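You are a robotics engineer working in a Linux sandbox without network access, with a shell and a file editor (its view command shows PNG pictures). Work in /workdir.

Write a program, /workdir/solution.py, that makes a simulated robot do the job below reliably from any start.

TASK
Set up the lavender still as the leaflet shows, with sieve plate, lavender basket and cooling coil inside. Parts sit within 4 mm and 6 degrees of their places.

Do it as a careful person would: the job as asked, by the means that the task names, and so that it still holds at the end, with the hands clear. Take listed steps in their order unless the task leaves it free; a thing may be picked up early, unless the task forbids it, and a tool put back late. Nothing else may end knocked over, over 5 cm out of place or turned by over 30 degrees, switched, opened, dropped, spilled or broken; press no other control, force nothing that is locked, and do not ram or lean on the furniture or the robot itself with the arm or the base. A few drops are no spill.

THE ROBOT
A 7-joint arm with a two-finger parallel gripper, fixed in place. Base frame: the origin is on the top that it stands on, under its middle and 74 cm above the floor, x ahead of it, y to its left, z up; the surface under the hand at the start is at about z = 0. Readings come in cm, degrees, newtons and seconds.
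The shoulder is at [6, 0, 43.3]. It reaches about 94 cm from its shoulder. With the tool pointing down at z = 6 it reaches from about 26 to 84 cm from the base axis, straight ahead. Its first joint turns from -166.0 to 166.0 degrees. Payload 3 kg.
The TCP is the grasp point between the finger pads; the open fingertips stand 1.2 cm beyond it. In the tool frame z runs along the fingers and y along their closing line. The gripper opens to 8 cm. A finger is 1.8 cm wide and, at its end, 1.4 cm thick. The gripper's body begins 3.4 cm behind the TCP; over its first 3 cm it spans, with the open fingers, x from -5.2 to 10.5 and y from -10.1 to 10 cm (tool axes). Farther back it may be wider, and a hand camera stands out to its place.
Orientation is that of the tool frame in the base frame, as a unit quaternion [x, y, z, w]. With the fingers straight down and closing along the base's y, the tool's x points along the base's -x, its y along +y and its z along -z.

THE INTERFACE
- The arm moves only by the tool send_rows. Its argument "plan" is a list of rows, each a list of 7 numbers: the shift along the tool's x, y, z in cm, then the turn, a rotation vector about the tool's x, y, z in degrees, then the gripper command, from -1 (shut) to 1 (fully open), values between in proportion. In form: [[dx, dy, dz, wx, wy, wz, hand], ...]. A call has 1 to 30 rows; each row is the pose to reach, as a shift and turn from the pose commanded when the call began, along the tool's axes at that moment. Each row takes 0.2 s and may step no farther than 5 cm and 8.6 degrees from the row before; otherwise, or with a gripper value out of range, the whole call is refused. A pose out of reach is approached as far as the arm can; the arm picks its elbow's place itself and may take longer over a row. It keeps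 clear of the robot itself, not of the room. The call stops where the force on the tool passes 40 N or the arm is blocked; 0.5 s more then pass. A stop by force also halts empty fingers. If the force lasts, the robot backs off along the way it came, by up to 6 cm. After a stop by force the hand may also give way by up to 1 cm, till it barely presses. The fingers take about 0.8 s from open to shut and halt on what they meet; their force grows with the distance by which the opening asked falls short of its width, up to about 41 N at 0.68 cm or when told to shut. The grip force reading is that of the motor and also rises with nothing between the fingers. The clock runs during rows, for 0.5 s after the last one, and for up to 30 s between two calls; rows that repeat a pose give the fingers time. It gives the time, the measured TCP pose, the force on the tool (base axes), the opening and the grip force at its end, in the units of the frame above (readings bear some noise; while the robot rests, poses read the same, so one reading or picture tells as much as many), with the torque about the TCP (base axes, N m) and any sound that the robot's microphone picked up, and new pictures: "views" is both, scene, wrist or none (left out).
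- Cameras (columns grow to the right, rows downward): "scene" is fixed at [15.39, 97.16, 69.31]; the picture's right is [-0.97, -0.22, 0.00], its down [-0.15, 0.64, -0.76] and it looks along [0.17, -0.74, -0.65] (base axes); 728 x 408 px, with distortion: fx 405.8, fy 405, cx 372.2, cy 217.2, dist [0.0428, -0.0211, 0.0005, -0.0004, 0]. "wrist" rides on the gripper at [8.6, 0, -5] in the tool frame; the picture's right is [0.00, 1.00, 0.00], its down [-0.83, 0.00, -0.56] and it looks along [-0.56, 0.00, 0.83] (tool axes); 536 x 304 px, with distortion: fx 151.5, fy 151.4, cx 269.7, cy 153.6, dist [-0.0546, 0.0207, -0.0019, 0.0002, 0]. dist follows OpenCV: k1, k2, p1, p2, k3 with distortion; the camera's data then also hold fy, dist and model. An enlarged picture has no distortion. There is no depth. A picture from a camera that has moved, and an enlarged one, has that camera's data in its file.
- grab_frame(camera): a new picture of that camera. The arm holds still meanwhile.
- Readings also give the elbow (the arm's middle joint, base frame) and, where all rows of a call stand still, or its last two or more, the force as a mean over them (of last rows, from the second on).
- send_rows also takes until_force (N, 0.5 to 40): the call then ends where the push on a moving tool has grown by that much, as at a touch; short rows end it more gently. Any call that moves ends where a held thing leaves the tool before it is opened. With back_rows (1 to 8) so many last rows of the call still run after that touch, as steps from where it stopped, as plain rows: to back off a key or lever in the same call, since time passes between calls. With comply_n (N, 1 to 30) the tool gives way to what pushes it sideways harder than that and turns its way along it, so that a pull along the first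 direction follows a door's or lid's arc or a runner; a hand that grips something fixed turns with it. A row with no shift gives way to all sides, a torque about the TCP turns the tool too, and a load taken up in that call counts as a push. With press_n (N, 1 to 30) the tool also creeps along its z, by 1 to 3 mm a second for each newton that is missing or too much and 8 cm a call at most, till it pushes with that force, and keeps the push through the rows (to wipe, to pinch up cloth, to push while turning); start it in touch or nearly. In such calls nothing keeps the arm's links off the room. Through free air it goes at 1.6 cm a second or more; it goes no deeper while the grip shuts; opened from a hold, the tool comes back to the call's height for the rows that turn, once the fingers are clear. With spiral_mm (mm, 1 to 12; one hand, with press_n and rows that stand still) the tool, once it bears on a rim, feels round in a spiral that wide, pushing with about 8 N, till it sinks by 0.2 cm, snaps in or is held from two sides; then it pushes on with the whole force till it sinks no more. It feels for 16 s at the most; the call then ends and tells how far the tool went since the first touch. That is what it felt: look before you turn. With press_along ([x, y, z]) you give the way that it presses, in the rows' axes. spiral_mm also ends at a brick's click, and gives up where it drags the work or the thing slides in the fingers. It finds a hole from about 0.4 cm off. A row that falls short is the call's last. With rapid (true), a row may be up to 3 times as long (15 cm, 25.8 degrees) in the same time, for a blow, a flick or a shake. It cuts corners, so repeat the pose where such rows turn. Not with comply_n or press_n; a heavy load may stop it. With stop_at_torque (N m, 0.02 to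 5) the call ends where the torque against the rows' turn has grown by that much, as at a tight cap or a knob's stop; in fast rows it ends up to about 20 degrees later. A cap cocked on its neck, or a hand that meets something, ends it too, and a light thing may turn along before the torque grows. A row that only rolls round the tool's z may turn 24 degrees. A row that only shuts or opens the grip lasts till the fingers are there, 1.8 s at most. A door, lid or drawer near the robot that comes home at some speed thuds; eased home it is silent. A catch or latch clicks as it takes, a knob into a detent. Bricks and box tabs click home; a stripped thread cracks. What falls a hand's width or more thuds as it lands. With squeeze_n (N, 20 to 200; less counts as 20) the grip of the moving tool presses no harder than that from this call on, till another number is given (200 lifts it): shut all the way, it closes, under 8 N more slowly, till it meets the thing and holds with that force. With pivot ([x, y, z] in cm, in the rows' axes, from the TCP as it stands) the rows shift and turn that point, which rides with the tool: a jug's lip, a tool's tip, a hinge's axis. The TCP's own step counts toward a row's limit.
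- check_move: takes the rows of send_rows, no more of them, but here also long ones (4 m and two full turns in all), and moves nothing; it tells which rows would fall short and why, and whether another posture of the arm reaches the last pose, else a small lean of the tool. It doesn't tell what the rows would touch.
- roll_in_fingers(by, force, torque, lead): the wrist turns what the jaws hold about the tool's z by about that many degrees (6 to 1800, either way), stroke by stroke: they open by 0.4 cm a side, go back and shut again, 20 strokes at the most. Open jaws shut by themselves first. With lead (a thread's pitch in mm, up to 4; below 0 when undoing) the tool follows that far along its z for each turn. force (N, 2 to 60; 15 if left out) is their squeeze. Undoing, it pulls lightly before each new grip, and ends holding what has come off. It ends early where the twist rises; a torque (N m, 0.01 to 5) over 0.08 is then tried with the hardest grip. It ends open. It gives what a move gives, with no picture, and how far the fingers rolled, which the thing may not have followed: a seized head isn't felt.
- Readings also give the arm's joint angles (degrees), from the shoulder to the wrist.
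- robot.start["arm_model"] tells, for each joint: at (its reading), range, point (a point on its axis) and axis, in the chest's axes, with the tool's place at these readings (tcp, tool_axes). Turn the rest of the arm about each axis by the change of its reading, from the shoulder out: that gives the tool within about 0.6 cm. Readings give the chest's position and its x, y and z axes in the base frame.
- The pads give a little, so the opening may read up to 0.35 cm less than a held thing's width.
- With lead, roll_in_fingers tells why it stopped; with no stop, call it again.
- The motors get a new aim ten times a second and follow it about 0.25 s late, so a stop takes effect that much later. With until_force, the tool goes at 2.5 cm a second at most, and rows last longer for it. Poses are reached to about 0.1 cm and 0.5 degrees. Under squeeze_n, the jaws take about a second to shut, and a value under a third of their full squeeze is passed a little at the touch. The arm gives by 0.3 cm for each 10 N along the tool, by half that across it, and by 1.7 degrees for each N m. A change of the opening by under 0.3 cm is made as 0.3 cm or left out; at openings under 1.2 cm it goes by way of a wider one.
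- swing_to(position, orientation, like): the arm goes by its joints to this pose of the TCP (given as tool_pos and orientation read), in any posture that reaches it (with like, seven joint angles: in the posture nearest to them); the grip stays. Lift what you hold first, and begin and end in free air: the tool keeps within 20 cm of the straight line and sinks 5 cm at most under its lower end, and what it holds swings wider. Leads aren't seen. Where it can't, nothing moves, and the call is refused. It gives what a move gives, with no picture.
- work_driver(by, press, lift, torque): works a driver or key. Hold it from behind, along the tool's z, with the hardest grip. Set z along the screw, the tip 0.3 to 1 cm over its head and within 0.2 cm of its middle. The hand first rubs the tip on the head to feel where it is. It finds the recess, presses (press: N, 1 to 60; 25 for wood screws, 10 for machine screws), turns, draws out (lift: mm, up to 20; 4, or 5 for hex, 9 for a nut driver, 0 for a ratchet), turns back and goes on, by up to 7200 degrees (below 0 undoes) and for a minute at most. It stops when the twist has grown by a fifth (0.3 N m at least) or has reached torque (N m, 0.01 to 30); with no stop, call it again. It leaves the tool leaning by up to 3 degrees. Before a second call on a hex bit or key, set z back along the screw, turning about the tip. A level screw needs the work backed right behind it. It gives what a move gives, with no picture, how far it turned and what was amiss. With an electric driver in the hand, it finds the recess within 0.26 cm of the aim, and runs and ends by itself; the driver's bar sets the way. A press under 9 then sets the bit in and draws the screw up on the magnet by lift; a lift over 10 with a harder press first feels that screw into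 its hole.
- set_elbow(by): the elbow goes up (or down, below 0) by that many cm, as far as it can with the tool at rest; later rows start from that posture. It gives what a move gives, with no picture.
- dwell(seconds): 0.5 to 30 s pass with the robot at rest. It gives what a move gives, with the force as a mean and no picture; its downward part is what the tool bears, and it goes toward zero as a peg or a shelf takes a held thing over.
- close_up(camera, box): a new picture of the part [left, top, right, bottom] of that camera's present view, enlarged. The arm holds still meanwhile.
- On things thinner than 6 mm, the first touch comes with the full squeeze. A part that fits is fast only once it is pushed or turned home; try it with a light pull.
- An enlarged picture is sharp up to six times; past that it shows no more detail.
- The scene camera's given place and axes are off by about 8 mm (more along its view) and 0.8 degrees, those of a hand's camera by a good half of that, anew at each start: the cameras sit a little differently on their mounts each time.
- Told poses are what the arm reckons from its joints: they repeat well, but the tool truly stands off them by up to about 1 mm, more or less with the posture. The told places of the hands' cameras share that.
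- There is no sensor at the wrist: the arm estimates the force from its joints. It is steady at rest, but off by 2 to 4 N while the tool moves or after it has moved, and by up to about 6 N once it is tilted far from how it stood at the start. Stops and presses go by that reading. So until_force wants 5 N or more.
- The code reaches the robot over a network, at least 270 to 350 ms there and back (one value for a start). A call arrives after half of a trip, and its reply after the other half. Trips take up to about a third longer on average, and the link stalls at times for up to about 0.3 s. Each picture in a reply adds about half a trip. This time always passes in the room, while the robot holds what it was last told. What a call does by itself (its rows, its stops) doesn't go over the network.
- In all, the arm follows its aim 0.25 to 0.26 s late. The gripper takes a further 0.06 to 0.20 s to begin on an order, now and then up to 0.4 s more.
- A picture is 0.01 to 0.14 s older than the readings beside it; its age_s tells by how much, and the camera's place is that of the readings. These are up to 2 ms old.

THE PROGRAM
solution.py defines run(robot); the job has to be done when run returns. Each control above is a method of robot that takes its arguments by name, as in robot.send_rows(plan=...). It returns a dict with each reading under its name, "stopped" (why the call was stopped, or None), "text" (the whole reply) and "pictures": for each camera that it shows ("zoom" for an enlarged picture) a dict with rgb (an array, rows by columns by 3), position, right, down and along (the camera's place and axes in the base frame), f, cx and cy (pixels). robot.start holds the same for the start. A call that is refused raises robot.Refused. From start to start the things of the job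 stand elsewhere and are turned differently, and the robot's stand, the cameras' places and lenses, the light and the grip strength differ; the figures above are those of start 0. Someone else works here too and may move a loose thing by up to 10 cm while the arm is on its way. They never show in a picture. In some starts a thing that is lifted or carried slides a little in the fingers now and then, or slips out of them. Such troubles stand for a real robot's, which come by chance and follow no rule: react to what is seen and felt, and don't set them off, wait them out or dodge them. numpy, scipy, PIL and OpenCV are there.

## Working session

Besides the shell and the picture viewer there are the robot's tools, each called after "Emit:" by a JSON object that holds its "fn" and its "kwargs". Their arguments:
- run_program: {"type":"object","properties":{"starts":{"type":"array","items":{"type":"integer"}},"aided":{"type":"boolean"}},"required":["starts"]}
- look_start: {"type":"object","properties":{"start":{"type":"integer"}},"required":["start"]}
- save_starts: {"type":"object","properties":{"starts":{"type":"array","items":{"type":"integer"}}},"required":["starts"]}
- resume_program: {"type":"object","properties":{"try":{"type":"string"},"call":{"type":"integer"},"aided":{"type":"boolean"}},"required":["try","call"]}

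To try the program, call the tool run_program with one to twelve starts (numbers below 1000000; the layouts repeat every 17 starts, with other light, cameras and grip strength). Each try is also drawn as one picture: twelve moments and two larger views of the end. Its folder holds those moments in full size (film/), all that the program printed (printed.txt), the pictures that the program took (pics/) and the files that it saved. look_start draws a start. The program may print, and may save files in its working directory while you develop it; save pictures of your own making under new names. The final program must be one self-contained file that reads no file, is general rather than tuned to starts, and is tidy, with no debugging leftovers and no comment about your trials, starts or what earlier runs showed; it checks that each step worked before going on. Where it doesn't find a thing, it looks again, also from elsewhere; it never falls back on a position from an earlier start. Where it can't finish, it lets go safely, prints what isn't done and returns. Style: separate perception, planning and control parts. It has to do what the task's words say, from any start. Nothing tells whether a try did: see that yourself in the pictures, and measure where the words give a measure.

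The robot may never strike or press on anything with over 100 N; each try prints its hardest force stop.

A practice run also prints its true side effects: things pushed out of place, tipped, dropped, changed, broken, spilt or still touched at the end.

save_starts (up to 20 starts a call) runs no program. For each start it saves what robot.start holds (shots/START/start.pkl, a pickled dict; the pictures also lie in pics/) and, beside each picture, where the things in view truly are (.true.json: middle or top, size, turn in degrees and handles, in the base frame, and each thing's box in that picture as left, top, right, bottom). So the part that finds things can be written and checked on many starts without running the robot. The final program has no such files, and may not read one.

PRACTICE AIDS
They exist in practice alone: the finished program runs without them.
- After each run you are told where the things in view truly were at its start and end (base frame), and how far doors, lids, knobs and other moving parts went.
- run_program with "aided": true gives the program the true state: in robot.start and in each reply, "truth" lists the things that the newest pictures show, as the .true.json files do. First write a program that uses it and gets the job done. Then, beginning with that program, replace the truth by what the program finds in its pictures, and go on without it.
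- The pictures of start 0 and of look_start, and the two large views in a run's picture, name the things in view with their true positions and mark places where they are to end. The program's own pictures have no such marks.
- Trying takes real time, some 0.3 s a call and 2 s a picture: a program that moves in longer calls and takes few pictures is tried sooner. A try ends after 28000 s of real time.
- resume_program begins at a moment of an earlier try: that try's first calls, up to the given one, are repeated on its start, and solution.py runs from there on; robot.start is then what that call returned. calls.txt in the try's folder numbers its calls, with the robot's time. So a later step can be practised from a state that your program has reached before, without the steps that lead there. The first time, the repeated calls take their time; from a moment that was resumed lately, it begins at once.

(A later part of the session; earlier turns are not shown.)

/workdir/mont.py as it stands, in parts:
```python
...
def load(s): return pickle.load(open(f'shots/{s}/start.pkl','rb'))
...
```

View /workdir/v/scene1.png

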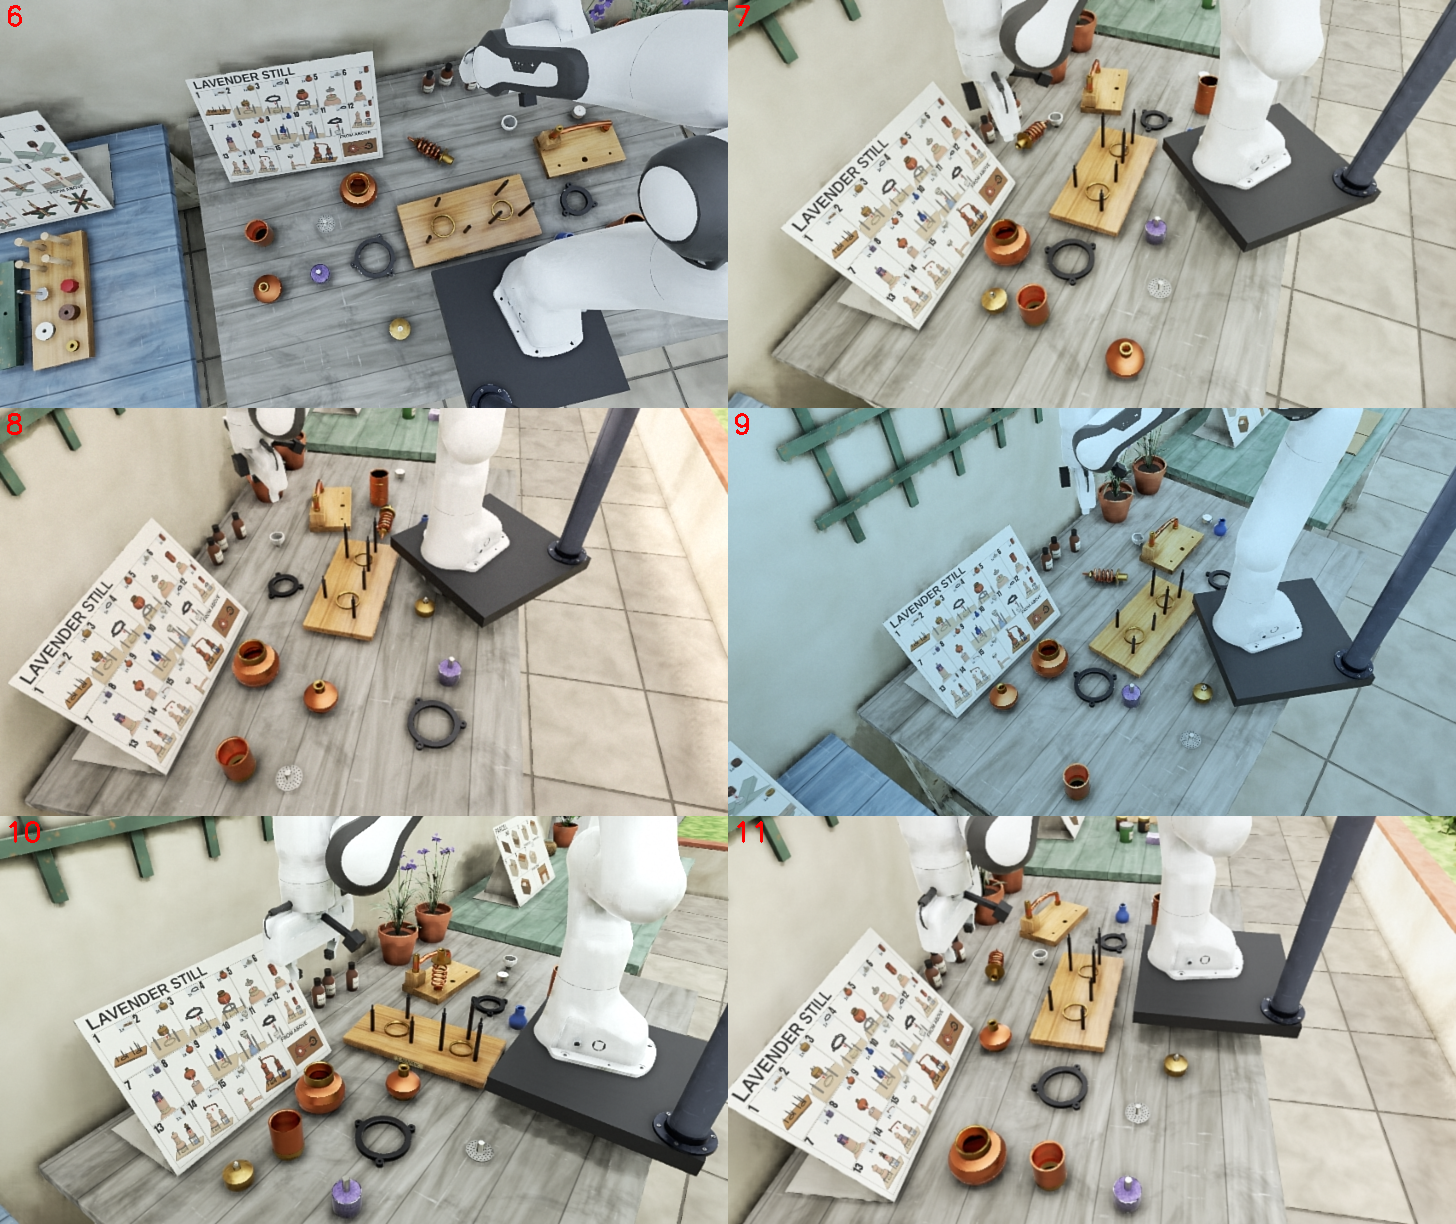

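View /workdir/v/scene2.png

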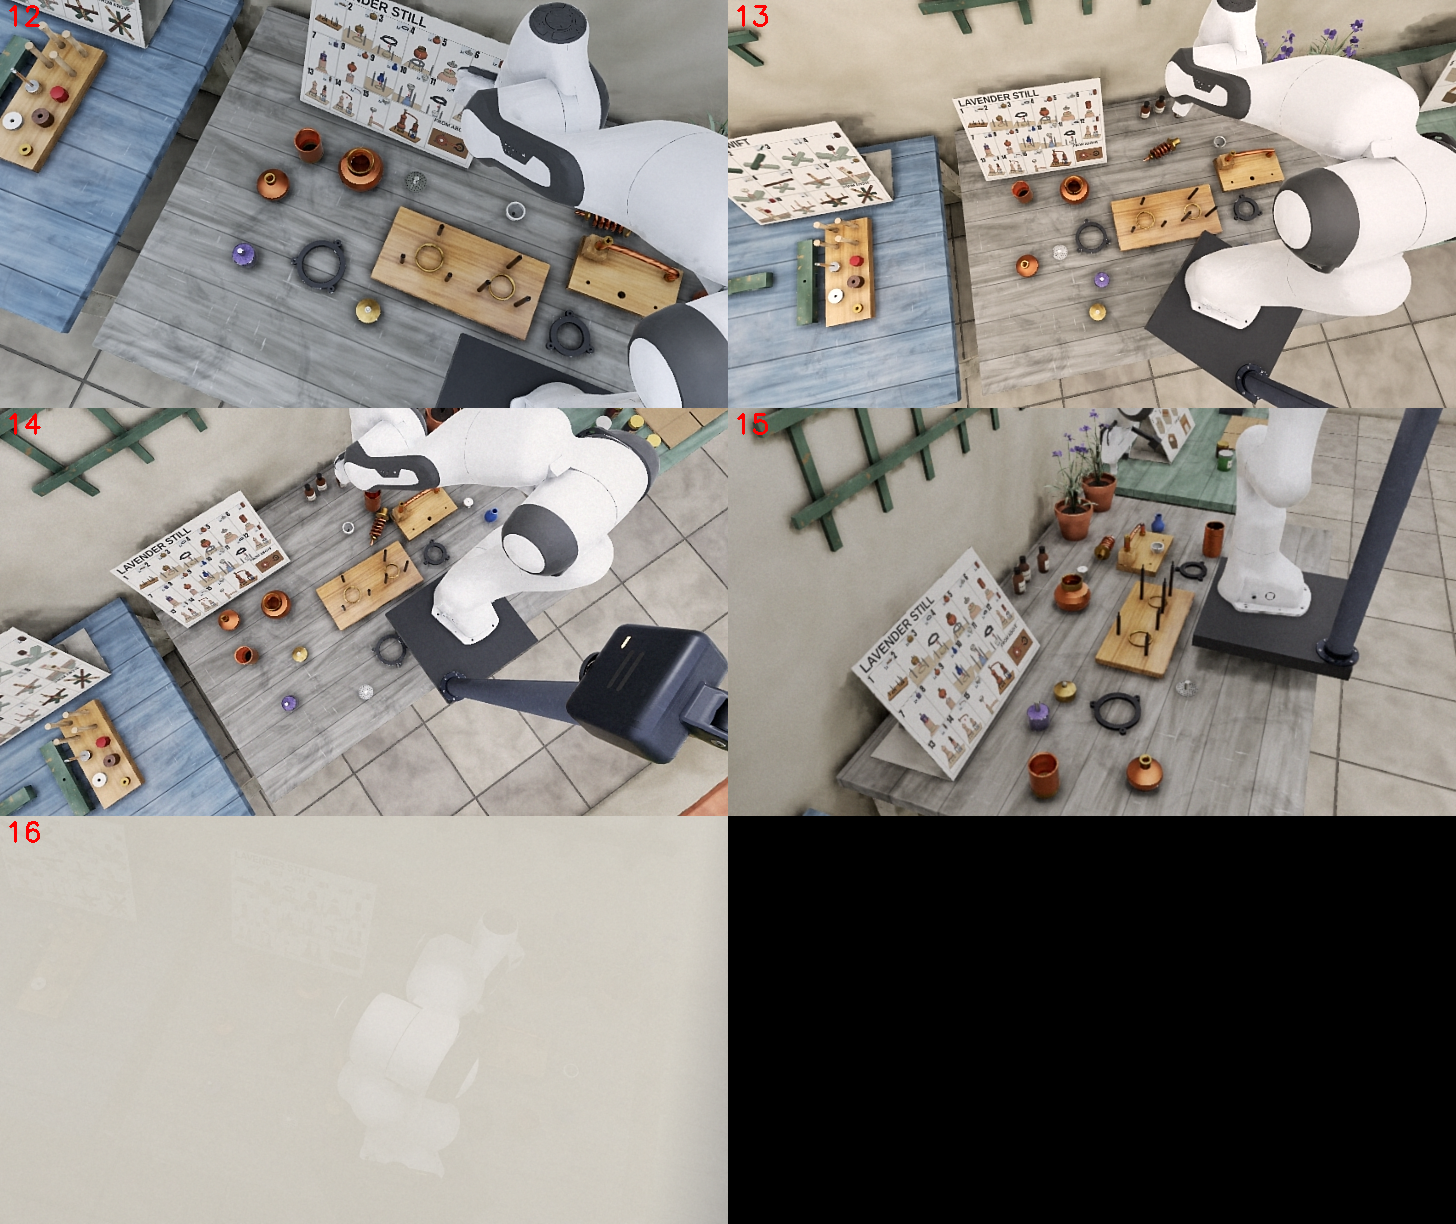

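View /workdir/v/wrist0.png

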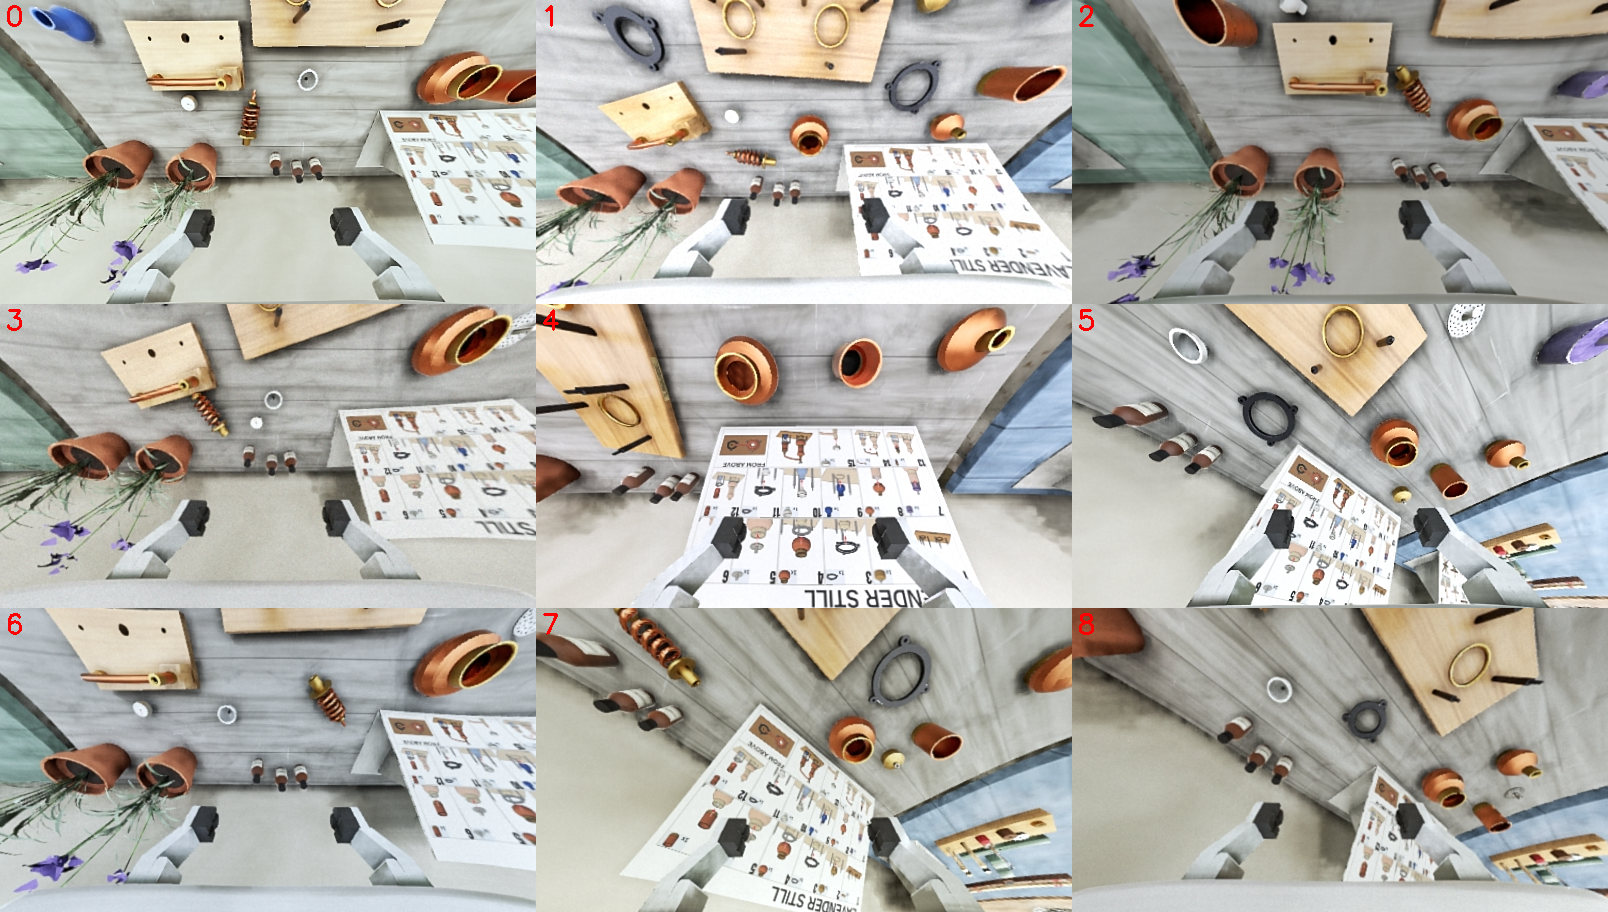

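```bash
cd /workdir; cat > tab.py <<'E'
import json,pickle,numpy as np
T={}
for s in range(17):
    d={}
    for c in ['scene','wrist']:
        for t in json.load(open(f'shots/{s}/pics/000_{c}.true.json'))['things']: d[t['name']]=t
    T[s]=d
    st=pickle.load(open(f'shots/{s}/start.pkl','rb'))
    print(s,st['tool_pos'],st['orientation'],st['pictures']['scene']['position'],st['pictures']['wrist']['f'],st['pictures']['wrist']['rgb'].shape,st['chest position'],len(d))
names=list(T[0])
allnames=set(n for s in T for n in T[s]); print(allnames-set(names))
for n in names:
    print(n)
    for s in T:
        if n in T[s]:
            t=T[s][n]; c=t['centre']
            print('  ',s,c,'r=%.0f a=%.0f'%(np.hypot(c[0],c[1]),np.degrees(np.arctan2(c[1],c[0]))),t['size'],t['yaw'],t['tilt'],t['foot_top_z'],{k:v for k,v in t.items() if k not in('name','centre','size','yaw','tilt','foot_top_z','box')} or '')
E
python3 tab.py
cat > solution.py <<'E'
import numpy as np
def run(robot):
    r=robot.close_up(camera='scene',box=[180,40,400,190])
    print(r['text'])
    r=robot.close_up(camera='scene',box=[185,60,305,130])
    r=robot.close_up(camera='scene',box=[275,50,395,120])
    r=robot.close_up(camera='scene',box=[200,115,320,185])
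    r=robot.close_up(camera='scene',box=[275,105,395,175])
    print({k:(v if k!='rgb' else v.shape) for k,v in r['pictures']['zoom'].items()})
E
```

```text
0 [46.45, -5.77, 33.55] [0.001, 1.0, 0.0, 0.0] [15.39 97.16 69.31] 151.5 (304, 536, 3) [0.0, 0.0, 43.29] 16
1 [38.42, -28.97, 31.11] [0.001, 1.0, 0.0, 0.0] [ -37.43 -125.66  154.21] 151.5 (304, 536, 3) [-0.01, 0.02, 43.29] 14
2 [45.04, -10.72, 31.2] [0.0, 1.0, 0.0, 0.0] [ -0.59  34.91 115.87] 151.5 (304, 536, 3) [0.0, -0.0, 43.29] 16
3 [48.82, 6.73, 34.36] [0.004, 1.0, 0.0, -0.002] [  3.75  38.43 109.92] 151.5 (304, 536, 3) [0.0, 0.02, 43.28] 15
4 [47.78, 29.18, 26.65] [0.0, 1.0, 0.0, 0.0] [-7.   66.59 88.97] 151.5 (304, 536, 3) [0.0, -0.01, 43.29] 16
5 [49.59, -2.81, 26.24] [0.0, 1.0, 0.0, 0.0] [77.77 71.9  72.11] 151.5 (304, 536, 3) [-0.02, -0.01, 43.31] 15
6 [48.5, -0.4, 30.93] [0.0, 1.0, 0.0, 0.001] [  3.7   36.89 113.85] 151.5 (304, 536, 3) [-0.01, -0.0, 43.3] 16
7 [52.35, -12.87, 27.94] [0.0, 1.0, 0.0, 0.0] [61.76 56.   81.57] 151.5 (304, 536, 3) [-0.0, -0.01, 43.3] 16
8 [39.78, -27.46, 26.05] [0.0, 1.0, 0.0, -0.001] [70.96 63.73 82.36] 151.5 (304, 536, 3) [-0.01, -0.01, 43.3] 16
9 [42.48, -27.84, 35.15] [-0.001, 1.0, 0.0, -0.001] [ 56.39  82.39 114.34] 151.5 (304, 536, 3) [-0.01, 0.0, 43.3] 15
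10 [46.85, 30.68, 28.06] [0.0, 1.0, 0.0, 0.0] [-6.34 89.88 68.8 ] 151.5 (304, 536, 3) [0.0, -0.01, 43.3] 16
11 [47.69, 25.02, 27.18] [-0.001, 1.0, 0.001, 0.0] [11.14 94.39 77.29] 151.5 (304, 536, 3) [0.01, 0.02, 43.3] 16
12 [48.26, 28.25, 31.08] [0.003, 1.0, 0.0, -0.001] [  1.89  33.49 117.71] 151.5 (304, 536, 3) [-0.02, -0.0, 43.3] 16
13 [38.15, -34.04, 34.69] [0.0, 1.0, 0.0, 0.0] [ 28.9   24.15 114.94] 151.5 (304, 536, 3) [0.0, 0.01, 43.29] 14
14 [45.68, 5.22, 34.63] [0.001, 1.0, 0.0, 0.0] [  0.94  35.14 122.71] 151.5 (304, 536, 3) [-0.02, 0.02, 43.3] 16
15 [45.48, -16.85, 31.31] [0.0, 1.0, 0.0, 0.0] [ -0.64 121.25  96.89] 151.5 (304, 536, 3) [0.0, -0.0, 43.3] 16
16 [24.19, -33.44, 29.62] [0.0, 1.0, -0.001, 0.0] [-18.19  18.67 153.51] 151.5 (304, 536, 3) [-0.0, 0.0, 43.29] 16
{'leaflet', 'parts board', 'lavender plant'}
still stand
   0 [27.9, 8.0, 6.7] r=29 a=16 [34.0, 17.0, 13.4] -90.0 0 [0.0, 13.4] 
   1 [25.3, -31.0, 6.7] r=40 a=-51 [34.0, 17.0, 13.4] -94.0 0 [0.0, 13.4] 
   2 [26.4, 23.7, 6.7] r=35 a=42 [34.0, 17.0, 13.4] -92.0 0 [0.0, 13.4] 
   3 [28.3, 15.7, 6.7] r=32 a=29 [34.0, 17.0, 13.4] -74.0 0 [0.0, 13.4] 
   4 [41.0, -5.7, 6.7] r=41 a=-8 [34.0, 17.0, 13.4] 169.0 0 [0.0, 13.4] 
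   5 [33.6, -8.6, 6.7] r=35 a=-14 [34.0, 17.0, 13.4] -131.0 0 [0.0, 13.4] 
   6 [26.3, 7.7, 6.7] r=27 a=16 [34.0, 17.0, 13.4] -88.0 0 [0.0, 13.4] 
   7 [28.9, -14.6, 6.7] r=32 a=-27 [34.0, 17.0, 13.4] -134.0 0 [0.0, 13.4] 
   8 [27.0, -11.0, 6.7] r=29 a=-22 [34.0, 17.0, 13.4] -137.0 0 [0.0, 13.4] 
   9 [27.1, -12.3, 6.7] r=30 a=-24 [34.0, 17.0, 13.4] -137.0 0 [0.0, 13.4] 
   10 [35.0, 7.9, 6.7] r=36 a=13 [34.0, 17.0, 13.4] -174.0 0 [0.0, 13.4] 
   11 [28.4, 8.1, 6.7] r=30 a=16 [34.0, 17.0, 13.4] -92.0 0 [0.0, 13.4] 
   12 [27.6, 25.3, 6.7] r=37 a=43 [34.0, 17.0, 13.4] -91.0 0 [0.0, 13.4] 
   13 [26.6, -12.6, 6.7] r=29 a=-25 [34.0, 17.0, 13.4] -136.0 0 [0.0, 13.4] 
   14 [27.2, 19.2, 6.7] r=33 a=35 [34.0, 17.0, 13.4] -93.0 0 [0.0, 13.4] 
   15 [27.9, 11.4, 6.7] r=30 a=22 [34.0, 17.0, 13.4] -90.0 0 [0.0, 13.4] 
   16 [28.6, -15.1, 6.7] r=32 a=-28 [34.0, 17.0, 13.4] 52.0 0 [0.0, 13.4] 
spirit burner
   0 [-1.6, 23.7, 2.3] r=24 a=94 [5.0, 5.0, 4.5] -3.0 0 [0.0, 4.5] 
   1 [21.1, -6.5, 2.3] r=22 a=-17 [5.0, 5.0, 4.5] -1.0 0 [0.0, 4.5] 
   2 [2.9, 28.0, 2.3] r=28 a=84 [5.0, 5.0, 4.5] 158.0 0 [0.0, 4.5] 
   3 [6.7, 29.9, 2.3] r=31 a=77 [5.0, 5.0, 4.5] -72.0 0 [0.0, 4.5] 
   4 [16.1, 31.6, 2.3] r=35 a=63 [5.0, 5.0, 4.5] -142.0 0 [0.0, 4.5] 
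   5 [74.6, 13.6, 2.3] r=76 a=10 [5.0, 5.0, 4.5] -84.0 0 [0.0, 4.5] 
   6 [3.7, 31.7, 2.3] r=32 a=83 [5.0, 5.0, 4.5] -6.0 0 [0.0, 4.5] 
   7 [64.3, 8.6, 2.3] r=65 a=8 [5.0, 5.0, 4.5] -145.0 0 [0.0, 4.5] 
   8 [17.3, 5.6, 2.3] r=18 a=18 [5.0, 5.0, 4.5] 60.0 0 [0.0, 4.5] 
   9 [19.0, 13.2, 2.3] r=23 a=35 [5.0, 5.0, 4.5] 165.0 0 [0.0, 4.5] 
   10 [42.2, 58.5, 2.3] r=72 a=54 [5.0, 5.0, 4.5] -177.0 0 [0.0, 4.5] 
   11 [4.7, 27.6, 2.3] r=28 a=80 [5.0, 5.0, 4.5] 138.0 0 [0.0, 4.5] 
   12 [12.7, 40.3, 2.3] r=42 a=73 [5.0, 5.0, 4.5] 157.0 0 [0.0, 4.5] 
   13 [28.4, 25.3, 2.3] r=38 a=42 [5.0, 5.0, 4.5] -10.0 0 [0.0, 4.5] 
   14 [20.7, 52.3, 2.3] r=56 a=68 [5.0, 5.0, 4.5] 121.0 0 [0.0, 4.5] 
   15 [39.0, 40.4, 2.3] r=56 a=46 [5.0, 5.0, 4.5] 75.0 0 [0.0, 4.5] 
   16 [22.8, 8.0, 2.3] r=24 a=19 [5.0, 5.0, 4.5] -116.0 0 [0.0, 4.5] 
large ring
   0 [20.7, 41.6, 0.5] r=46 a=64 [11.5, 11.8, 1.0] -174.0 0 [0.0, 1.0] 
   1 [36.3, -4.6, 0.5] r=37 a=-7 [11.5, 11.8, 1.0] 176.0 0 [0.0, 1.0] 
   2 [30.8, 52.9, 0.5] r=61 a=60 [11.5, 11.8, 1.0] 106.0 0 [0.0, 1.0] 
   3 [21.3, 48.8, 0.5] r=53 a=66 [11.5, 11.8, 1.0] 120.0 0 [0.0, 1.0] 
   4 [23.4, 18.0, 0.5] r=30 a=38 [11.5, 11.8, 1.0] -87.0 0 [0.0, 1.0] 
   5 [51.4, -19.2, 0.5] r=55 a=-20 [11.5, 11.8, 1.0] 138.0 0 [0.0, 1.0] 
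   6 [22.2, 34.4, 0.5] r=41 a=57 [11.5, 11.8, 1.0] 4.0 0 [0.0, 1.0] 
   7 [46.8, 4.4, 0.5] r=47 a=5 [11.5, 11.8, 1.0] -138.0 0 [0.0, 1.0] 
   8 [35.0, 31.9, 0.5] r=47 a=42 [11.5, 11.8, 1.0] 53.0 0 [0.0, 1.0] 
   9 [46.2, 4.8, 0.5] r=46 a=6 [11.5, 11.8, 1.0] -135.0 0 [0.0, 1.0] 
   10 [27.7, 37.3, 0.5] r=46 a=53 [11.5, 11.8, 1.0] -93.0 0 [0.0, 1.0] 
   11 [28.2, 36.2, 0.5] r=46 a=52 [11.5, 11.8, 1.0] -80.0 0 [0.0, 1.0] 
   12 [19.0, 53.2, 0.5] r=56 a=70 [11.5, 11.8, 1.0] -106.0 0 [0.0, 1.0] 
   13 [43.9, 6.3, 0.5] r=44 a=8 [11.5, 11.8, 1.0] -131.0 0 [0.0, 1.0] 
   14 [3.9, 26.0, 0.5] r=26 a=81 [11.5, 11.8, 1.0] 86.0 0 [0.0, 1.0] 
   15 [26.8, 41.3, 0.5] r=49 a=57 [11.5, 11.8, 1.0] -90.0 0 [0.0, 1.0] 
   16 [44.0, 10.6, 0.5] r=45 a=14 [11.5, 11.8, 1.0] -160.0 0 [0.0, 1.0] 
boiler
   0 [42.7, 33.8, 3.9] r=54 a=38 [9.8, 10.0, 7.8] -86.0 0 [0.0, 7.8] 
   1 [47.1, -27.7, 3.9] r=55 a=-30 [9.8, 10.0, 7.8] 164.0 0 [0.0, 7.8] 
   2 [50.2, 20.5, 3.9] r=54 a=22 [9.8, 10.0, 7.8] -116.0 0 [0.0, 7.8] 
   3 [39.0, 42.6, 3.9] r=58 a=48 [9.8, 10.0, 7.8] -109.0 0 [0.0, 7.8] 
   4 [41.6, 19.3, 3.9] r=46 a=25 [9.8, 10.0, 7.8] -75.0 0 [0.0, 7.8] 
   5 [56.5, 7.5, 3.9] r=57 a=8 [9.8, 10.0, 7.8] -114.0 0 [0.0, 7.8] 
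   6 [40.6, 33.7, 3.9] r=53 a=40 [9.8, 10.0, 7.8] 167.0 0 [0.0, 7.8] 
   7 [58.1, -3.1, 3.9] r=58 a=-3 [9.8, 10.0, 7.8] -137.0 0 [0.0, 7.8] 
   8 [59.1, -0.7, 3.9] r=59 a=-1 [9.8, 10.0, 7.8] -139.0 0 [0.0, 7.8] 
   9 [56.1, -3.5, 3.9] r=56 a=-4 [9.8, 10.0, 7.8] -135.0 0 [0.0, 7.8] 
   10 [43.2, 35.6, 3.9] r=56 a=39 [9.8, 10.0, 7.8] -72.0 0 [0.0, 7.8] 
   11 [38.8, 54.9, 3.9] r=67 a=55 [9.8, 10.0, 7.8] -134.0 0 [0.0, 7.8] 
   12 [41.0, 53.2, 3.9] r=67 a=52 [9.8, 10.0, 7.8] -46.0 0 [0.0, 7.8] 
   13 [56.9, -3.3, 3.9] r=57 a=-3 [9.8, 10.0, 7.8] -156.0 0 [0.0, 7.8] 
   14 [39.4, 49.7, 3.9] r=63 a=52 [9.8, 10.0, 7.8] -80.0 0 [0.0, 7.8] 
   15 [50.5, 7.7, 3.9] r=51 a=9 [9.8, 10.0, 7.8] -30.0 0 [0.0, 7.8] 
   16 [57.3, -2.6, 3.9] r=57 a=-3 [9.8, 10.0, 7.8] -127.0 0 [0.0, 7.8] 
sieve plate
   0 [5.4, 42.4, 1.2] r=43 a=83 [5.0, 5.0, 2.4] -5.0 0 [0.0, 2.4] 
   2 [17.7, 63.4, 1.2] r=66 a=74 [5.0, 5.0, 2.4] -79.0 0 [0.0, 2.4] 
   3 [37.6, 55.5, 1.2] r=67 a=56 [5.0, 5.0, 2.4] -162.0 0 [0.0, 2.4] 
   4 [21.3, 53.4, 1.2] r=57 a=68 [5.0, 5.0, 2.4] 36.0 0 [0.0, 2.4] 
   5 [36.0, 15.4, 1.2] r=39 a=23 [5.0, 5.0, 2.4] -39.0 0 [0.0, 2.4] 
   6 [34.2, 44.2, 1.2] r=56 a=52 [5.0, 5.0, 2.4] 6.0 0 [0.0, 2.4] 
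   7 [31.9, 18.9, 1.2] r=37 a=31 [5.0, 5.0, 2.4] 172.0 0 [0.0, 2.4] 
   8 [64.6, 25.1, 1.2] r=69 a=21 [5.0, 5.0, 2.4] -175.0 0 [0.0, 2.4] 
   9 [25.5, 24.8, 1.2] r=36 a=44 [5.0, 5.0, 2.4] -143.0 0 [0.0, 2.4] 
   10 [11.1, 29.9, 1.2] r=32 a=70 [5.0, 5.0, 2.4] 82.0 0 [0.0, 2.4] 
   11 [11.6, 40.2, 1.2] r=42 a=74 [5.0, 5.0, 2.4] -142.0 0 [0.0, 2.4] 
   12 [43.4, 41.1, 1.2] r=60 a=43 [5.0, 5.0, 2.4] 173.0 0 [0.0, 2.4] 
   13 [49.2, 16.5, 1.2] r=52 a=19 [5.0, 5.0, 2.4] -140.0 0 [0.0, 2.4] 
   14 [-2.4, 41.1, 1.2] r=41 a=93 [5.0, 5.0, 2.4] 114.0 0 [0.0, 2.4] 
   15 [13.4, 29.2, 1.2] r=32 a=65 [5.0, 5.0, 2.4] -38.0 0 [0.0, 2.4] 
   16 [25.7, 20.5, 1.2] r=33 a=39 [5.0, 5.0, 2.4] 137.0 0 [0.0, 2.4] 
short column
   0 [44.2, 43.8, 3.8] r=62 a=45 [5.8, 5.8, 7.5] -85.0 0 [0.0, 7.5] 
   1 [35.1, 13.6, 3.8] r=38 a=21 [5.8, 5.8, 7.5] 19.0 0 [0.0, 7.5] 
   2 [35.5, 65.7, 3.8] r=75 a=62 [5.8, 5.8, 7.5] -37.0 0 [0.0, 7.5] 
   3 [19.5, 61.9, 3.8] r=65 a=73 [5.8, 5.8, 7.5] 73.0 0 [0.0, 7.5] 
   4 [40.2, 36.1, 3.8] r=54 a=42 [5.8, 5.8, 7.5] 30.0 0 [0.0, 7.5] 
   5 [66.5, 22.5, 3.8] r=70 a=19 [5.8, 5.8, 7.5] -58.0 0 [0.0, 7.5] 
   6 [34.6, 60.7, 3.8] r=70 a=60 [5.8, 5.8, 7.5] 77.0 0 [0.0, 7.5] 
   7 [57.6, 14.3, 3.8] r=59 a=14 [5.8, 5.8, 7.5] 116.0 0 [0.0, 7.5] 
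   8 [71.2, 18.5, 3.8] r=74 a=15 [5.8, 5.8, 7.5] -105.0 0 [0.0, 7.5] 
   9 [54.1, 32.2, 3.8] r=63 a=31 [5.8, 5.8, 7.5] -87.0 0 [0.0, 7.5] 
   10 [39.7, 49.0, 3.8] r=63 a=51 [5.8, 5.8, 7.5] 30.0 0 [0.0, 7.5] 
   11 [25.6, 56.0, 3.8] r=62 a=65 [5.8, 5.8, 7.5] -75.0 0 [0.0, 7.5] 
   12 [41.3, 65.6, 3.8] r=78 a=58 [5.8, 5.8, 7.5] 93.0 0 [0.0, 7.5] 
   13 [70.2, 7.3, 3.8] r=71 a=6 [5.8, 5.8, 7.5] 56.0 0 [0.0, 7.5] 
   14 [29.8, 66.5, 3.8] r=73 a=66 [5.8, 5.8, 7.5] 57.0 0 [0.0, 7.5] 
   15 [33.2, 64.4, 3.8] r=72 a=63 [5.8, 5.8, 7.5] -39.0 0 [0.0, 7.5] 
   16 [70.1, 8.0, 3.8] r=71 a=7 [5.8, 5.8, 7.5] -22.0 0 [0.0, 7.5] 
lavender basket
   0 [35.8, 50.3, 3.6] r=62 a=55 [4.7, 4.7, 7.1] 66.0 0 [0.0, 7.1] 
   1 [21.6, 11.8, 3.6] r=25 a=29 [4.7, 4.7, 7.1] -129.0 0 [0.0, 7.1] 
   2 [43.2, 40.6, 3.6] r=59 a=43 [4.7, 4.7, 7.1] 58.0 0 [0.0, 7.1] 
   3 [34.3, 67.7, 3.6] r=76 a=63 [4.7, 4.7, 7.1] 2.0 0 [0.0, 7.1] 
   4 [26.3, 30.5, 3.6] r=40 a=49 [4.7, 4.7, 7.1] -95.0 0 [0.0, 7.1] 
   5 [40.2, 32.0, 3.6] r=51 a=39 [4.7, 4.7, 7.1] -28.0 0 [0.0, 7.1] 
   6 [21.1, 47.9, 3.6] r=52 a=66 [4.7, 4.7, 7.1] 75.0 0 [0.0, 7.1] 
   7 [26.6, 6.7, 3.6] r=27 a=14 [4.7, 4.7, 7.1] 35.0 0 [0.0, 7.1] 
   8 [25.8, 24.5, 3.6] r=36 a=44 [4.7, 4.7, 7.1] -108.0 0 [0.0, 7.1] 
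   9 [37.3, 11.4, 3.6] r=39 a=17 [4.7, 4.7, 7.1] 141.0 0 [0.0, 7.1] 
   10 [24.0, 52.4, 3.6] r=58 a=65 [4.7, 4.7, 7.1] 125.0 0 [0.0, 7.1] 
   11 [12.0, 58.2, 3.6] r=59 a=78 [4.7, 4.7, 7.1] -35.0 0 [0.0, 7.1] 
   12 [14.0, 68.8, 3.6] r=70 a=78 [4.7, 4.7, 7.1] -129.0 0 [0.0, 7.1] 
   13 [32.7, 16.6, 3.6] r=37 a=27 [4.7, 4.7, 7.1] -20.0 0 [0.0, 7.1] 
   14 [9.0, 63.6, 3.6] r=64 a=82 [4.7, 4.7, 7.1] 84.0 0 [0.0, 7.1] 
   15 [41.1, 50.0, 3.6] r=65 a=51 [4.7, 4.7, 7.1] 31.0 0 [0.0, 7.1] 
   16 [43.5, 34.2, 3.6] r=55 a=38 [4.7, 4.7, 7.1] 44.0 0 [0.0, 7.1] 
onion dome
   0 [14.1, 60.2, 3.5] r=62 a=77 [7.0, 7.2, 7.0] 1.0 0 [0.0, 7.0] 
   1 [45.0, 7.0, 3.5] r=46 a=9 [7.0, 7.2, 7.0] -177.0 0 [0.0, 7.0] 
   2 [6.1, 63.5, 3.5] r=64 a=85 [7.0, 7.2, 7.0] -104.0 0 [0.0, 7.0] 
   3 [0.6, 46.2, 3.5] r=46 a=89 [7.0, 7.2, 7.0] -17.0 0 [0.0, 7.0] 
   4 [37.6, 53.2, 3.5] r=65 a=55 [7.0, 7.2, 7.0] 164.0 0 [0.0, 7.0] 
   5 [59.8, 34.2, 3.5] r=69 a=30 [7.0, 7.2, 7.0] 25.0 0 [0.0, 7.0] 
   6 [20.5, 61.4, 3.5] r=65 a=72 [7.0, 7.2, 7.0] -135.0 0 [0.0, 7.0] 
   7 [45.5, 30.3, 3.5] r=55 a=34 [7.0, 7.2, 7.0] 149.0 0 [0.0, 7.0] 
   8 [51.6, 14.5, 3.5] r=54 a=16 [7.0, 7.2, 7.0] 27.0 0 [0.0, 7.0] 
   9 [68.8, 6.0, 3.5] r=69 a=5 [7.0, 7.2, 7.0] 127.0 0 [0.0, 7.0] 
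   10 [30.6, 24.6, 3.5] r=39 a=39 [7.0, 7.2, 7.0] -117.0 0 [0.0, 7.0] 
   11 [44.7, 25.9, 3.5] r=52 a=30 [7.0, 7.2, 7.0] 87.0 0 [0.0, 7.0] 
   12 [30.6, 69.8, 3.5] r=76 a=66 [7.0, 7.2, 7.0] 155.0 0 [0.0, 7.0] 
   13 [54.9, 25.9, 3.5] r=61 a=25 [7.0, 7.2, 7.0] -108.0 0 [0.0, 7.0] 
   14 [43.9, 65.6, 3.5] r=79 a=56 [7.0, 7.2, 7.0] 92.0 0 [0.0, 7.0] 
   15 [15.5, 56.4, 3.5] r=58 a=75 [7.0, 7.2, 7.0] 104.0 0 [0.0, 7.0] 
   16 [59.2, 24.1, 3.5] r=64 a=22 [7.0, 7.2, 7.0] 53.0 0 [0.0, 7.0] 
blue flask
   0 [33.5, -42.3, 2.6] r=54 a=-52 [4.4, 4.4, 5.2] 170.0 0 [0.0, 5.2] 
   6 [15.5, -14.5, 2.6] r=21 a=-43 [4.4, 4.4, 5.2] -69.0 0 [0.0, 5.2] 
   8 [-2.8, -20.3, 2.6] r=20 a=-98 [4.4, 4.4, 5.2] -140.0 0 [0.0, 5.2] 
   9 [-6.2, -48.1, 2.6] r=48 a=-97 [4.4, 4.4, 5.2] 40.0 0 [0.0, 5.2] 
   10 [20.1, -12.5, 2.6] r=24 a=-32 [4.4, 4.4, 5.2] -66.0 0 [0.0, 5.2] 
   11 [22.5, -31.2, 2.6] r=38 a=-54 [4.4, 4.4, 5.2] -115.0 0 [0.0, 5.2] 
   14 [23.5, -30.7, 2.6] r=39 a=-53 [4.4, 4.4, 5.2] -144.0 0 [0.0, 5.2] 
   15 [39.2, -38.2, 2.6] r=55 a=-44 [4.4, 4.4, 5.2] 61.0 0 [0.0, 5.2] 
funnel
   0 [42.6, 2.4, 1.8] r=43 a=3 [4.0, 4.0, 3.6] -73.0 0 [0.0, 3.6] 
   1 [18.0, -78.8, 1.8] r=81 a=-77 [4.0, 4.0, 3.6] -74.0 0 [0.0, 3.6] 
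   2 [29.8, -18.2, 1.4] r=35 a=-31 [4.0, 4.0, 3.6] 114.0 62 [-1.9, 4.7] 
   3 [49.2, 7.9, 1.8] r=50 a=9 [4.0, 4.0, 3.6] -97.0 0 [0.0, 3.6] 
   4 [26.2, -40.6, 1.8] r=48 a=-57 [4.0, 4.0, 3.6] 127.0 0 [0.0, 3.6] 
   5 [39.7, -26.5, 1.8] r=48 a=-34 [4.0, 4.0, 3.6] 101.0 0 [0.0, 3.6] 
   6 [49.7, -10.2, 1.8] r=51 a=-12 [4.0, 4.0, 3.6] 27.0 0 [0.0, 3.6] 
   7 [33.7, -39.5, 1.8] r=52 a=-50 [4.0, 4.0, 3.6] -178.0 0 [0.0, 3.6] 
   8 [35.7, -38.2, 1.8] r=52 a=-47 [4.0, 4.0, 3.6] 84.0 0 [0.0, 3.6] 
   9 [22.2, -46.9, 1.8] r=52 a=-65 [4.0, 4.0, 3.6] 119.0 0 [0.0, 3.6] 
   10 [33.0, -39.4, 1.8] r=51 a=-50 [4.0, 4.0, 3.6] -149.0 0 [0.0, 3.6] 
   11 [42.0, -5.3, 1.8] r=42 a=-7 [4.0, 4.0, 3.6] 109.0 0 [0.0, 3.6] 
   12 [43.9, 18.7, 1.8] r=48 a=23 [4.0, 4.0, 3.6] 5.0 0 [0.0, 3.6] 
   13 [25.0, -45.2, 1.8] r=52 a=-61 [4.0, 4.0, 3.6] 84.0 0 [0.0, 3.6] 
   14 [48.2, 13.9, 1.8] r=50 a=16 [4.0, 4.0, 3.6] 35.0 0 [0.0, 3.6] 
   15 [35.0, -22.0, 2.4] r=41 a=-32 [4.0, 4.0, 3.6] -90.0 0 [0.6, 4.2] 
small ring
   0 [22.7, -19.1, 0.5] r=30 a=-40 [9.5, 9.4, 1.0] -57.0 0 [0.0, 1.0] 
   1 [27.9, -60.7, 0.5] r=67 a=-65 [9.5, 9.4, 1.0] -90.0 0 [0.0, 1.0] 
   2 [19.9, -2.7, 0.5] r=20 a=-8 [9.5, 9.4, 1.0] -90.0 0 [0.0, 1.0] 
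   3 [27.6, -12.5, 0.5] r=30 a=-24 [9.5, 9.4, 1.0] -99.0 0 [0.0, 1.0] 
   4 [16.5, -26.8, 0.5] r=31 a=-58 [9.5, 9.4, 1.0] -55.0 0 [0.0, 1.0] 
   5 [13.1, -22.6, 0.5] r=26 a=-60 [9.5, 9.4, 1.0] -127.0 0 [0.0, 1.0] 
   6 [25.7, -21.4, 0.5] r=33 a=-40 [9.5, 9.4, 1.0] -86.0 0 [0.0, 1.0] 
   7 [7.1, -31.0, 0.5] r=32 a=-77 [9.5, 9.4, 1.0] -170.0 0 [0.0, 1.0] 
   8 [42.9, -21.8, 0.5] r=48 a=-27 [9.5, 9.4, 1.0] -69.0 0 [0.0, 1.0] 
   9 [1.1, -26.3, 0.5] r=26 a=-88 [9.5, 9.4, 1.0] -135.0 0 [0.0, 1.0] 
   10 [30.0, -17.0, 0.5] r=34 a=-30 [9.5, 9.4, 1.0] -95.0 0 [0.0, 1.0] 
   11 [24.3, -18.0, 0.5] r=30 a=-37 [9.5, 9.4, 1.0] -91.0 0 [0.0, 1.0] 
   12 [23.9, 0.2, 0.5] r=24 a=0 [9.5, 9.4, 1.0] -73.0 0 [0.0, 1.0] 
   13 [6.0, -30.7, 0.5] r=31 a=-79 [9.5, 9.4, 1.0] -135.0 0 [0.0, 1.0] 
   14 [24.3, -6.8, 0.5] r=25 a=-16 [9.5, 9.4, 1.0] -112.0 0 [0.0, 1.0] 
   15 [23.4, -17.9, 0.5] r=29 a=-37 [9.5, 9.4, 1.0] -80.0 0 [0.0, 1.0] 
   16 [1.0, -24.2, 0.5] r=24 a=-88 [9.5, 9.4, 1.0] -152.0 0 [0.0, 1.0] 
tall cooler
   0 [19.5, -31.3, 5.0] r=37 a=-58 [5.7, 5.8, 10.0] -117.0 0 [0.0, 10.0] 
   1 [17.2, -67.5, 5.0] r=70 a=-76 [5.7, 5.8, 10.0] -126.0 0 [0.0, 10.0] 
   2 [33.0, -28.8, 5.0] r=44 a=-41 [5.7, 5.8, 10.0] 170.0 0 [0.0, 10.0] 
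   3 [14.9, -28.2, 5.0] r=32 a=-62 [5.7, 5.8, 10.0] 164.0 0 [0.0, 10.0] 
   4 [31.2, -50.1, 5.0] r=59 a=-58 [5.7, 5.8, 10.0] 36.0 0 [0.0, 10.0] 
   5 [-3.0, -42.7, 5.0] r=43 a=-94 [5.7, 5.8, 10.0] 131.0 0 [0.0, 10.0] 
   6 [14.4, -27.9, 5.0] r=31 a=-63 [5.7, 5.8, 10.0] -65.0 0 [0.0, 10.0] 
   7 [-8.8, -29.2, 5.0] r=30 a=-107 [5.7, 5.8, 10.0] -113.0 0 [0.0, 10.0] 
   8 [-0.4, -40.1, 5.0] r=40 a=-91 [5.7, 5.8, 10.0] 13.0 0 [0.0, 10.0] 
   10 [15.3, -28.4, 5.0] r=32 a=-62 [5.7, 5.8, 10.0] -75.0 0 [0.0, 10.0] 
   11 [10.6, -28.7, 5.0] r=31 a=-70 [5.7, 5.8, 10.0] 121.0 0 [0.0, 10.0] 
   12 [40.0, -23.9, 5.0] r=47 a=-31 [5.7, 5.8, 10.0] 49.0 0 [0.0, 10.0] 
   14 [51.4, 1.2, 5.0] r=51 a=1 [5.7, 5.8, 10.0] 25.0 0 [0.0, 10.0] 
   15 [19.7, -29.4, 5.0] r=35 a=-56 [5.7, 5.8, 10.0] -109.0 0 [0.0, 10.0] 
   16 [-6.9, -32.4, 5.0] r=33 a=-102 [5.7, 5.8, 10.0] -108.0 0 [0.0, 10.0] 
cooling coil
   0 [51.7, -10.7, 2.3] r=53 a=-12 [5.1, 5.1, 14.0] 77.0 86 [-0.7, 5.2] 
   1 [54.2, -44.0, 2.3] r=70 a=-39 [5.1, 5.1, 14.0] 168.0 86 [-0.7, 5.2] 
   2 [44.7, 5.8, 2.3] r=45 a=7 [5.1, 5.1, 14.0] -47.0 86 [-0.7, 5.2] 
   3 [52.1, -8.4, 2.4] r=53 a=-9 [5.1, 5.1, 14.0] 119.0 89 [-0.6, 5.5] 
   4 [35.0, -25.0, 7.0] r=43 a=-36 [5.1, 5.1, 14.0] -90.0 0 [0.0, 14.0] 
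   5 [21.2, -28.3, 7.0] r=35 a=-53 [5.1, 5.1, 14.0] -135.0 0 [0.0, 14.0] 
   6 [47.5, 12.4, 2.3] r=49 a=15 [5.1, 5.1, 14.0] -46.0 86 [-0.7, 5.2] 
   7 [41.1, -37.0, 2.2] r=55 a=-42 [5.1, 5.1, 14.0] 129.0 85 [-1.7, 6.1] 
   8 [6.1, -27.5, 2.3] r=28 a=-77 [5.1, 5.1, 14.0] -44.0 86 [-0.7, 5.2] 
   9 [35.9, -32.6, 2.3] r=48 a=-42 [5.1, 5.1, 14.0] -112.0 86 [-0.7, 5.2] 
   10 [42.8, -13.4, 7.0] r=45 a=-17 [5.1, 5.1, 14.0] -97.0 0 [0.0, 14.0] 
   11 [53.2, -1.3, 2.3] r=53 a=-1 [5.1, 5.1, 14.0] -166.0 86 [-0.7, 5.2] 
   12 [49.4, -0.3, 2.3] r=49 a=-0 [5.1, 5.1, 14.0] 4.0 86 [-0.7, 5.2] 
   13 [40.2, -32.0, 2.3] r=51 a=-39 [5.1, 5.1, 14.0] -26.0 86 [-0.7, 5.2] 
   14 [42.7, 4.9, 2.3] r=43 a=7 [5.1, 5.1, 14.0] 34.0 86 [-0.7, 5.2] 
   15 [50.5, -19.6, 2.3] r=54 a=-21 [5.1, 5.1, 14.0] -176.0 86 [-0.7, 5.2] 
   16 [15.1, -34.8, 7.0] r=38 a=-67 [5.1, 5.1, 14.0] -135.0 0 [0.0, 14.0] 
swan neck
   0 [42.0, -22.0, 5.7] r=47 a=-28 [18.0, 2.0, 10.1] -90.0 0 [0.6, 10.7] 
   1 [46.3, -63.9, 5.7] r=79 a=-54 [18.0, 2.0, 10.1] -76.0 0 [0.6, 10.7] 
   2 [42.0, -12.0, 5.7] r=44 a=-16 [18.0, 2.0, 10.1] -90.0 0 [0.6, 10.7] 
   3 [46.4, -16.3, 5.7] r=49 a=-19 [18.0, 2.0, 10.1] -77.0 0 [0.6, 10.7] 
   4 [42.0, -32.0, 5.7] r=53 a=-37 [18.0, 2.0, 10.1] -90.0 0 [0.6, 10.7] 
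   5 [21.2, -38.2, 5.7] r=44 a=-61 [18.0, 2.0, 10.1] -135.0 0 [0.6, 10.7] 
   6 [42.1, -26.7, 5.7] r=50 a=-32 [18.0, 2.0, 10.1] -89.0 0 [0.6, 10.7] 
   7 [17.3, -50.5, 5.7] r=53 a=-71 [18.0, 2.0, 10.1] -121.0 0 [0.6, 10.7] 
   8 [17.4, -46.4, 5.7] r=50 a=-69 [18.0, 2.0, 10.1] -123.0 0 [0.6, 10.7] 
   9 [14.2, -45.3, 5.7] r=47 a=-73 [18.0, 2.0, 10.1] -135.0 0 [0.6, 10.7] 
   10 [48.9, -21.2, 5.7] r=53 a=-23 [18.0, 2.0, 10.1] -97.0 0 [0.6, 10.7] 
   11 [45.7, -26.8, 5.7] r=53 a=-30 [18.0, 2.0, 10.1] -108.0 0 [0.6, 10.7] 
   12 [42.0, -7.0, 5.7] r=43 a=-9 [18.0, 2.0, 10.1] -90.0 0 [0.6, 10.7] 
   13 [14.2, -45.3, 5.7] r=47 a=-73 [18.0, 2.0, 10.1] -135.0 0 [0.6, 10.7] 
   14 [42.0, -12.0, 5.7] r=44 a=-16 [18.0, 2.0, 10.1] -90.0 0 [0.6, 10.7] 
   15 [42.0, -22.0, 5.7] r=47 a=-28 [18.0, 2.0, 10.1] -90.0 0 [0.6, 10.7] 
   16 [15.2, -44.7, 5.7] r=47 a=-71 [18.0, 2.0, 10.1] -135.0 0 [0.6, 10.7] 
thermometer
   0 [47.5, -24.9, 1.4] r=54 a=-28 [3.4, 3.4, 2.8] -130.0 0 [0.0, 2.8] 
   1 [42.0, -45.9, 1.4] r=62 a=-48 [3.4, 3.4, 2.8] -128.0 0 [0.0, 2.8] 
   3 [55.0, 3.6, 1.4] r=55 a=4 [3.4, 3.4, 2.8] -10.0 0 [0.0, 2.8] 
   4 [47.0, -30.2, 1.4] r=56 a=-33 [3.4, 3.4, 2.8] -88.0 0 [0.0, 2.8] 
   6 [48.7, -29.8, 1.4] r=57 a=-31 [3.4, 3.4, 2.8] 155.0 0 [0.0, 2.8] 
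   7 [-16.1, -41.5, 1.4] r=45 a=-111 [3.4, 3.4, 2.8] -38.0 0 [0.0, 2.8] 
   8 [-13.9, -47.6, 1.4] r=50 a=-106 [3.4, 3.4, 2.8] 20.0 0 [0.0, 2.8] 
   9 [-3.2, -53.3, 1.4] r=53 a=-93 [3.4, 3.4, 2.8] 139.0 0 [0.0, 2.8] 
   10 [31.4, -30.4, 1.4] r=44 a=-44 [3.4, 3.4, 2.8] 70.0 0 [0.0, 2.8] 
   12 [54.8, 22.3, 1.4] r=59 a=22 [3.4, 3.4, 2.8] 128.0 0 [0.0, 2.8] 
   14 [31.9, -26.6, 1.4] r=42 a=-40 [3.4, 3.4, 2.8] 164.0 0 [0.0, 2.8] 
   15 [52.4, -4.8, 1.4] r=53 a=-5 [3.4, 3.4, 2.8] -146.0 0 [0.0, 2.8] 
   16 [27.3, -41.6, 1.4] r=50 a=-57 [3.4, 3.4, 2.8] 163.0 0 [0.0, 2.8] 
oil phial
   0 [64.5, -4.0, 4.0] r=65 a=-4 [3.4, 3.4, 8.0] -70.0 0 [0.0, 8.0] 
   1 [67.5, -37.5, 4.0] r=77 a=-29 [3.4, 3.4, 8.0] -104.0 0 [0.0, 8.0] 
   2 [64.5, 6.0, 4.0] r=65 a=5 [3.4, 3.4, 8.0] -70.0 0 [0.0, 8.0] 
   3 [67.5, 7.5, 4.0] r=68 a=6 [3.4, 3.4, 8.0] -104.0 0 [0.0, 8.0] 
   4 [66.5, -2.0, 4.0] r=67 a=-2 [3.4, 3.4, 8.0] -84.0 0 [0.0, 8.0] 
   5 [56.6, -38.9, 4.0] r=69 a=-34 [3.4, 3.4, 8.0] -149.0 0 [0.0, 8.0] 
   6 [64.5, -4.0, 4.0] r=65 a=-4 [3.4, 3.4, 8.0] -70.0 0 [0.0, 8.0] 
   7 [52.7, -41.4, 4.0] r=67 a=-38 [3.4, 3.4, 8.0] -129.0 0 [0.0, 8.0] 
   8 [52.7, -41.4, 4.0] r=67 a=-38 [3.4, 3.4, 8.0] -129.0 0 [0.0, 8.0] 
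   9 [49.5, -46.0, 4.0] r=68 a=-43 [3.4, 3.4, 8.0] -149.0 0 [0.0, 8.0] 
   11 [66.5, 8.0, 4.0] r=67 a=7 [3.4, 3.4, 8.0] -84.0 0 [0.0, 8.0] 
   12 [66.5, 23.0, 4.0] r=70 a=19 [3.4, 3.4, 8.0] -84.0 0 [0.0, 8.0] 
   13 [49.5, -46.0, 4.0] r=68 a=-43 [3.4, 3.4, 8.0] -149.0 0 [0.0, 8.0] 
   14 [64.5, 6.0, 4.0] r=65 a=5 [3.4, 3.4, 8.0] -70.0 0 [0.0, 8.0] 
   16 [42.8, -48.4, 4.0] r=65 a=-49 [3.4, 3.4, 8.0] -115.0 0 [0.0, 8.0] 
```

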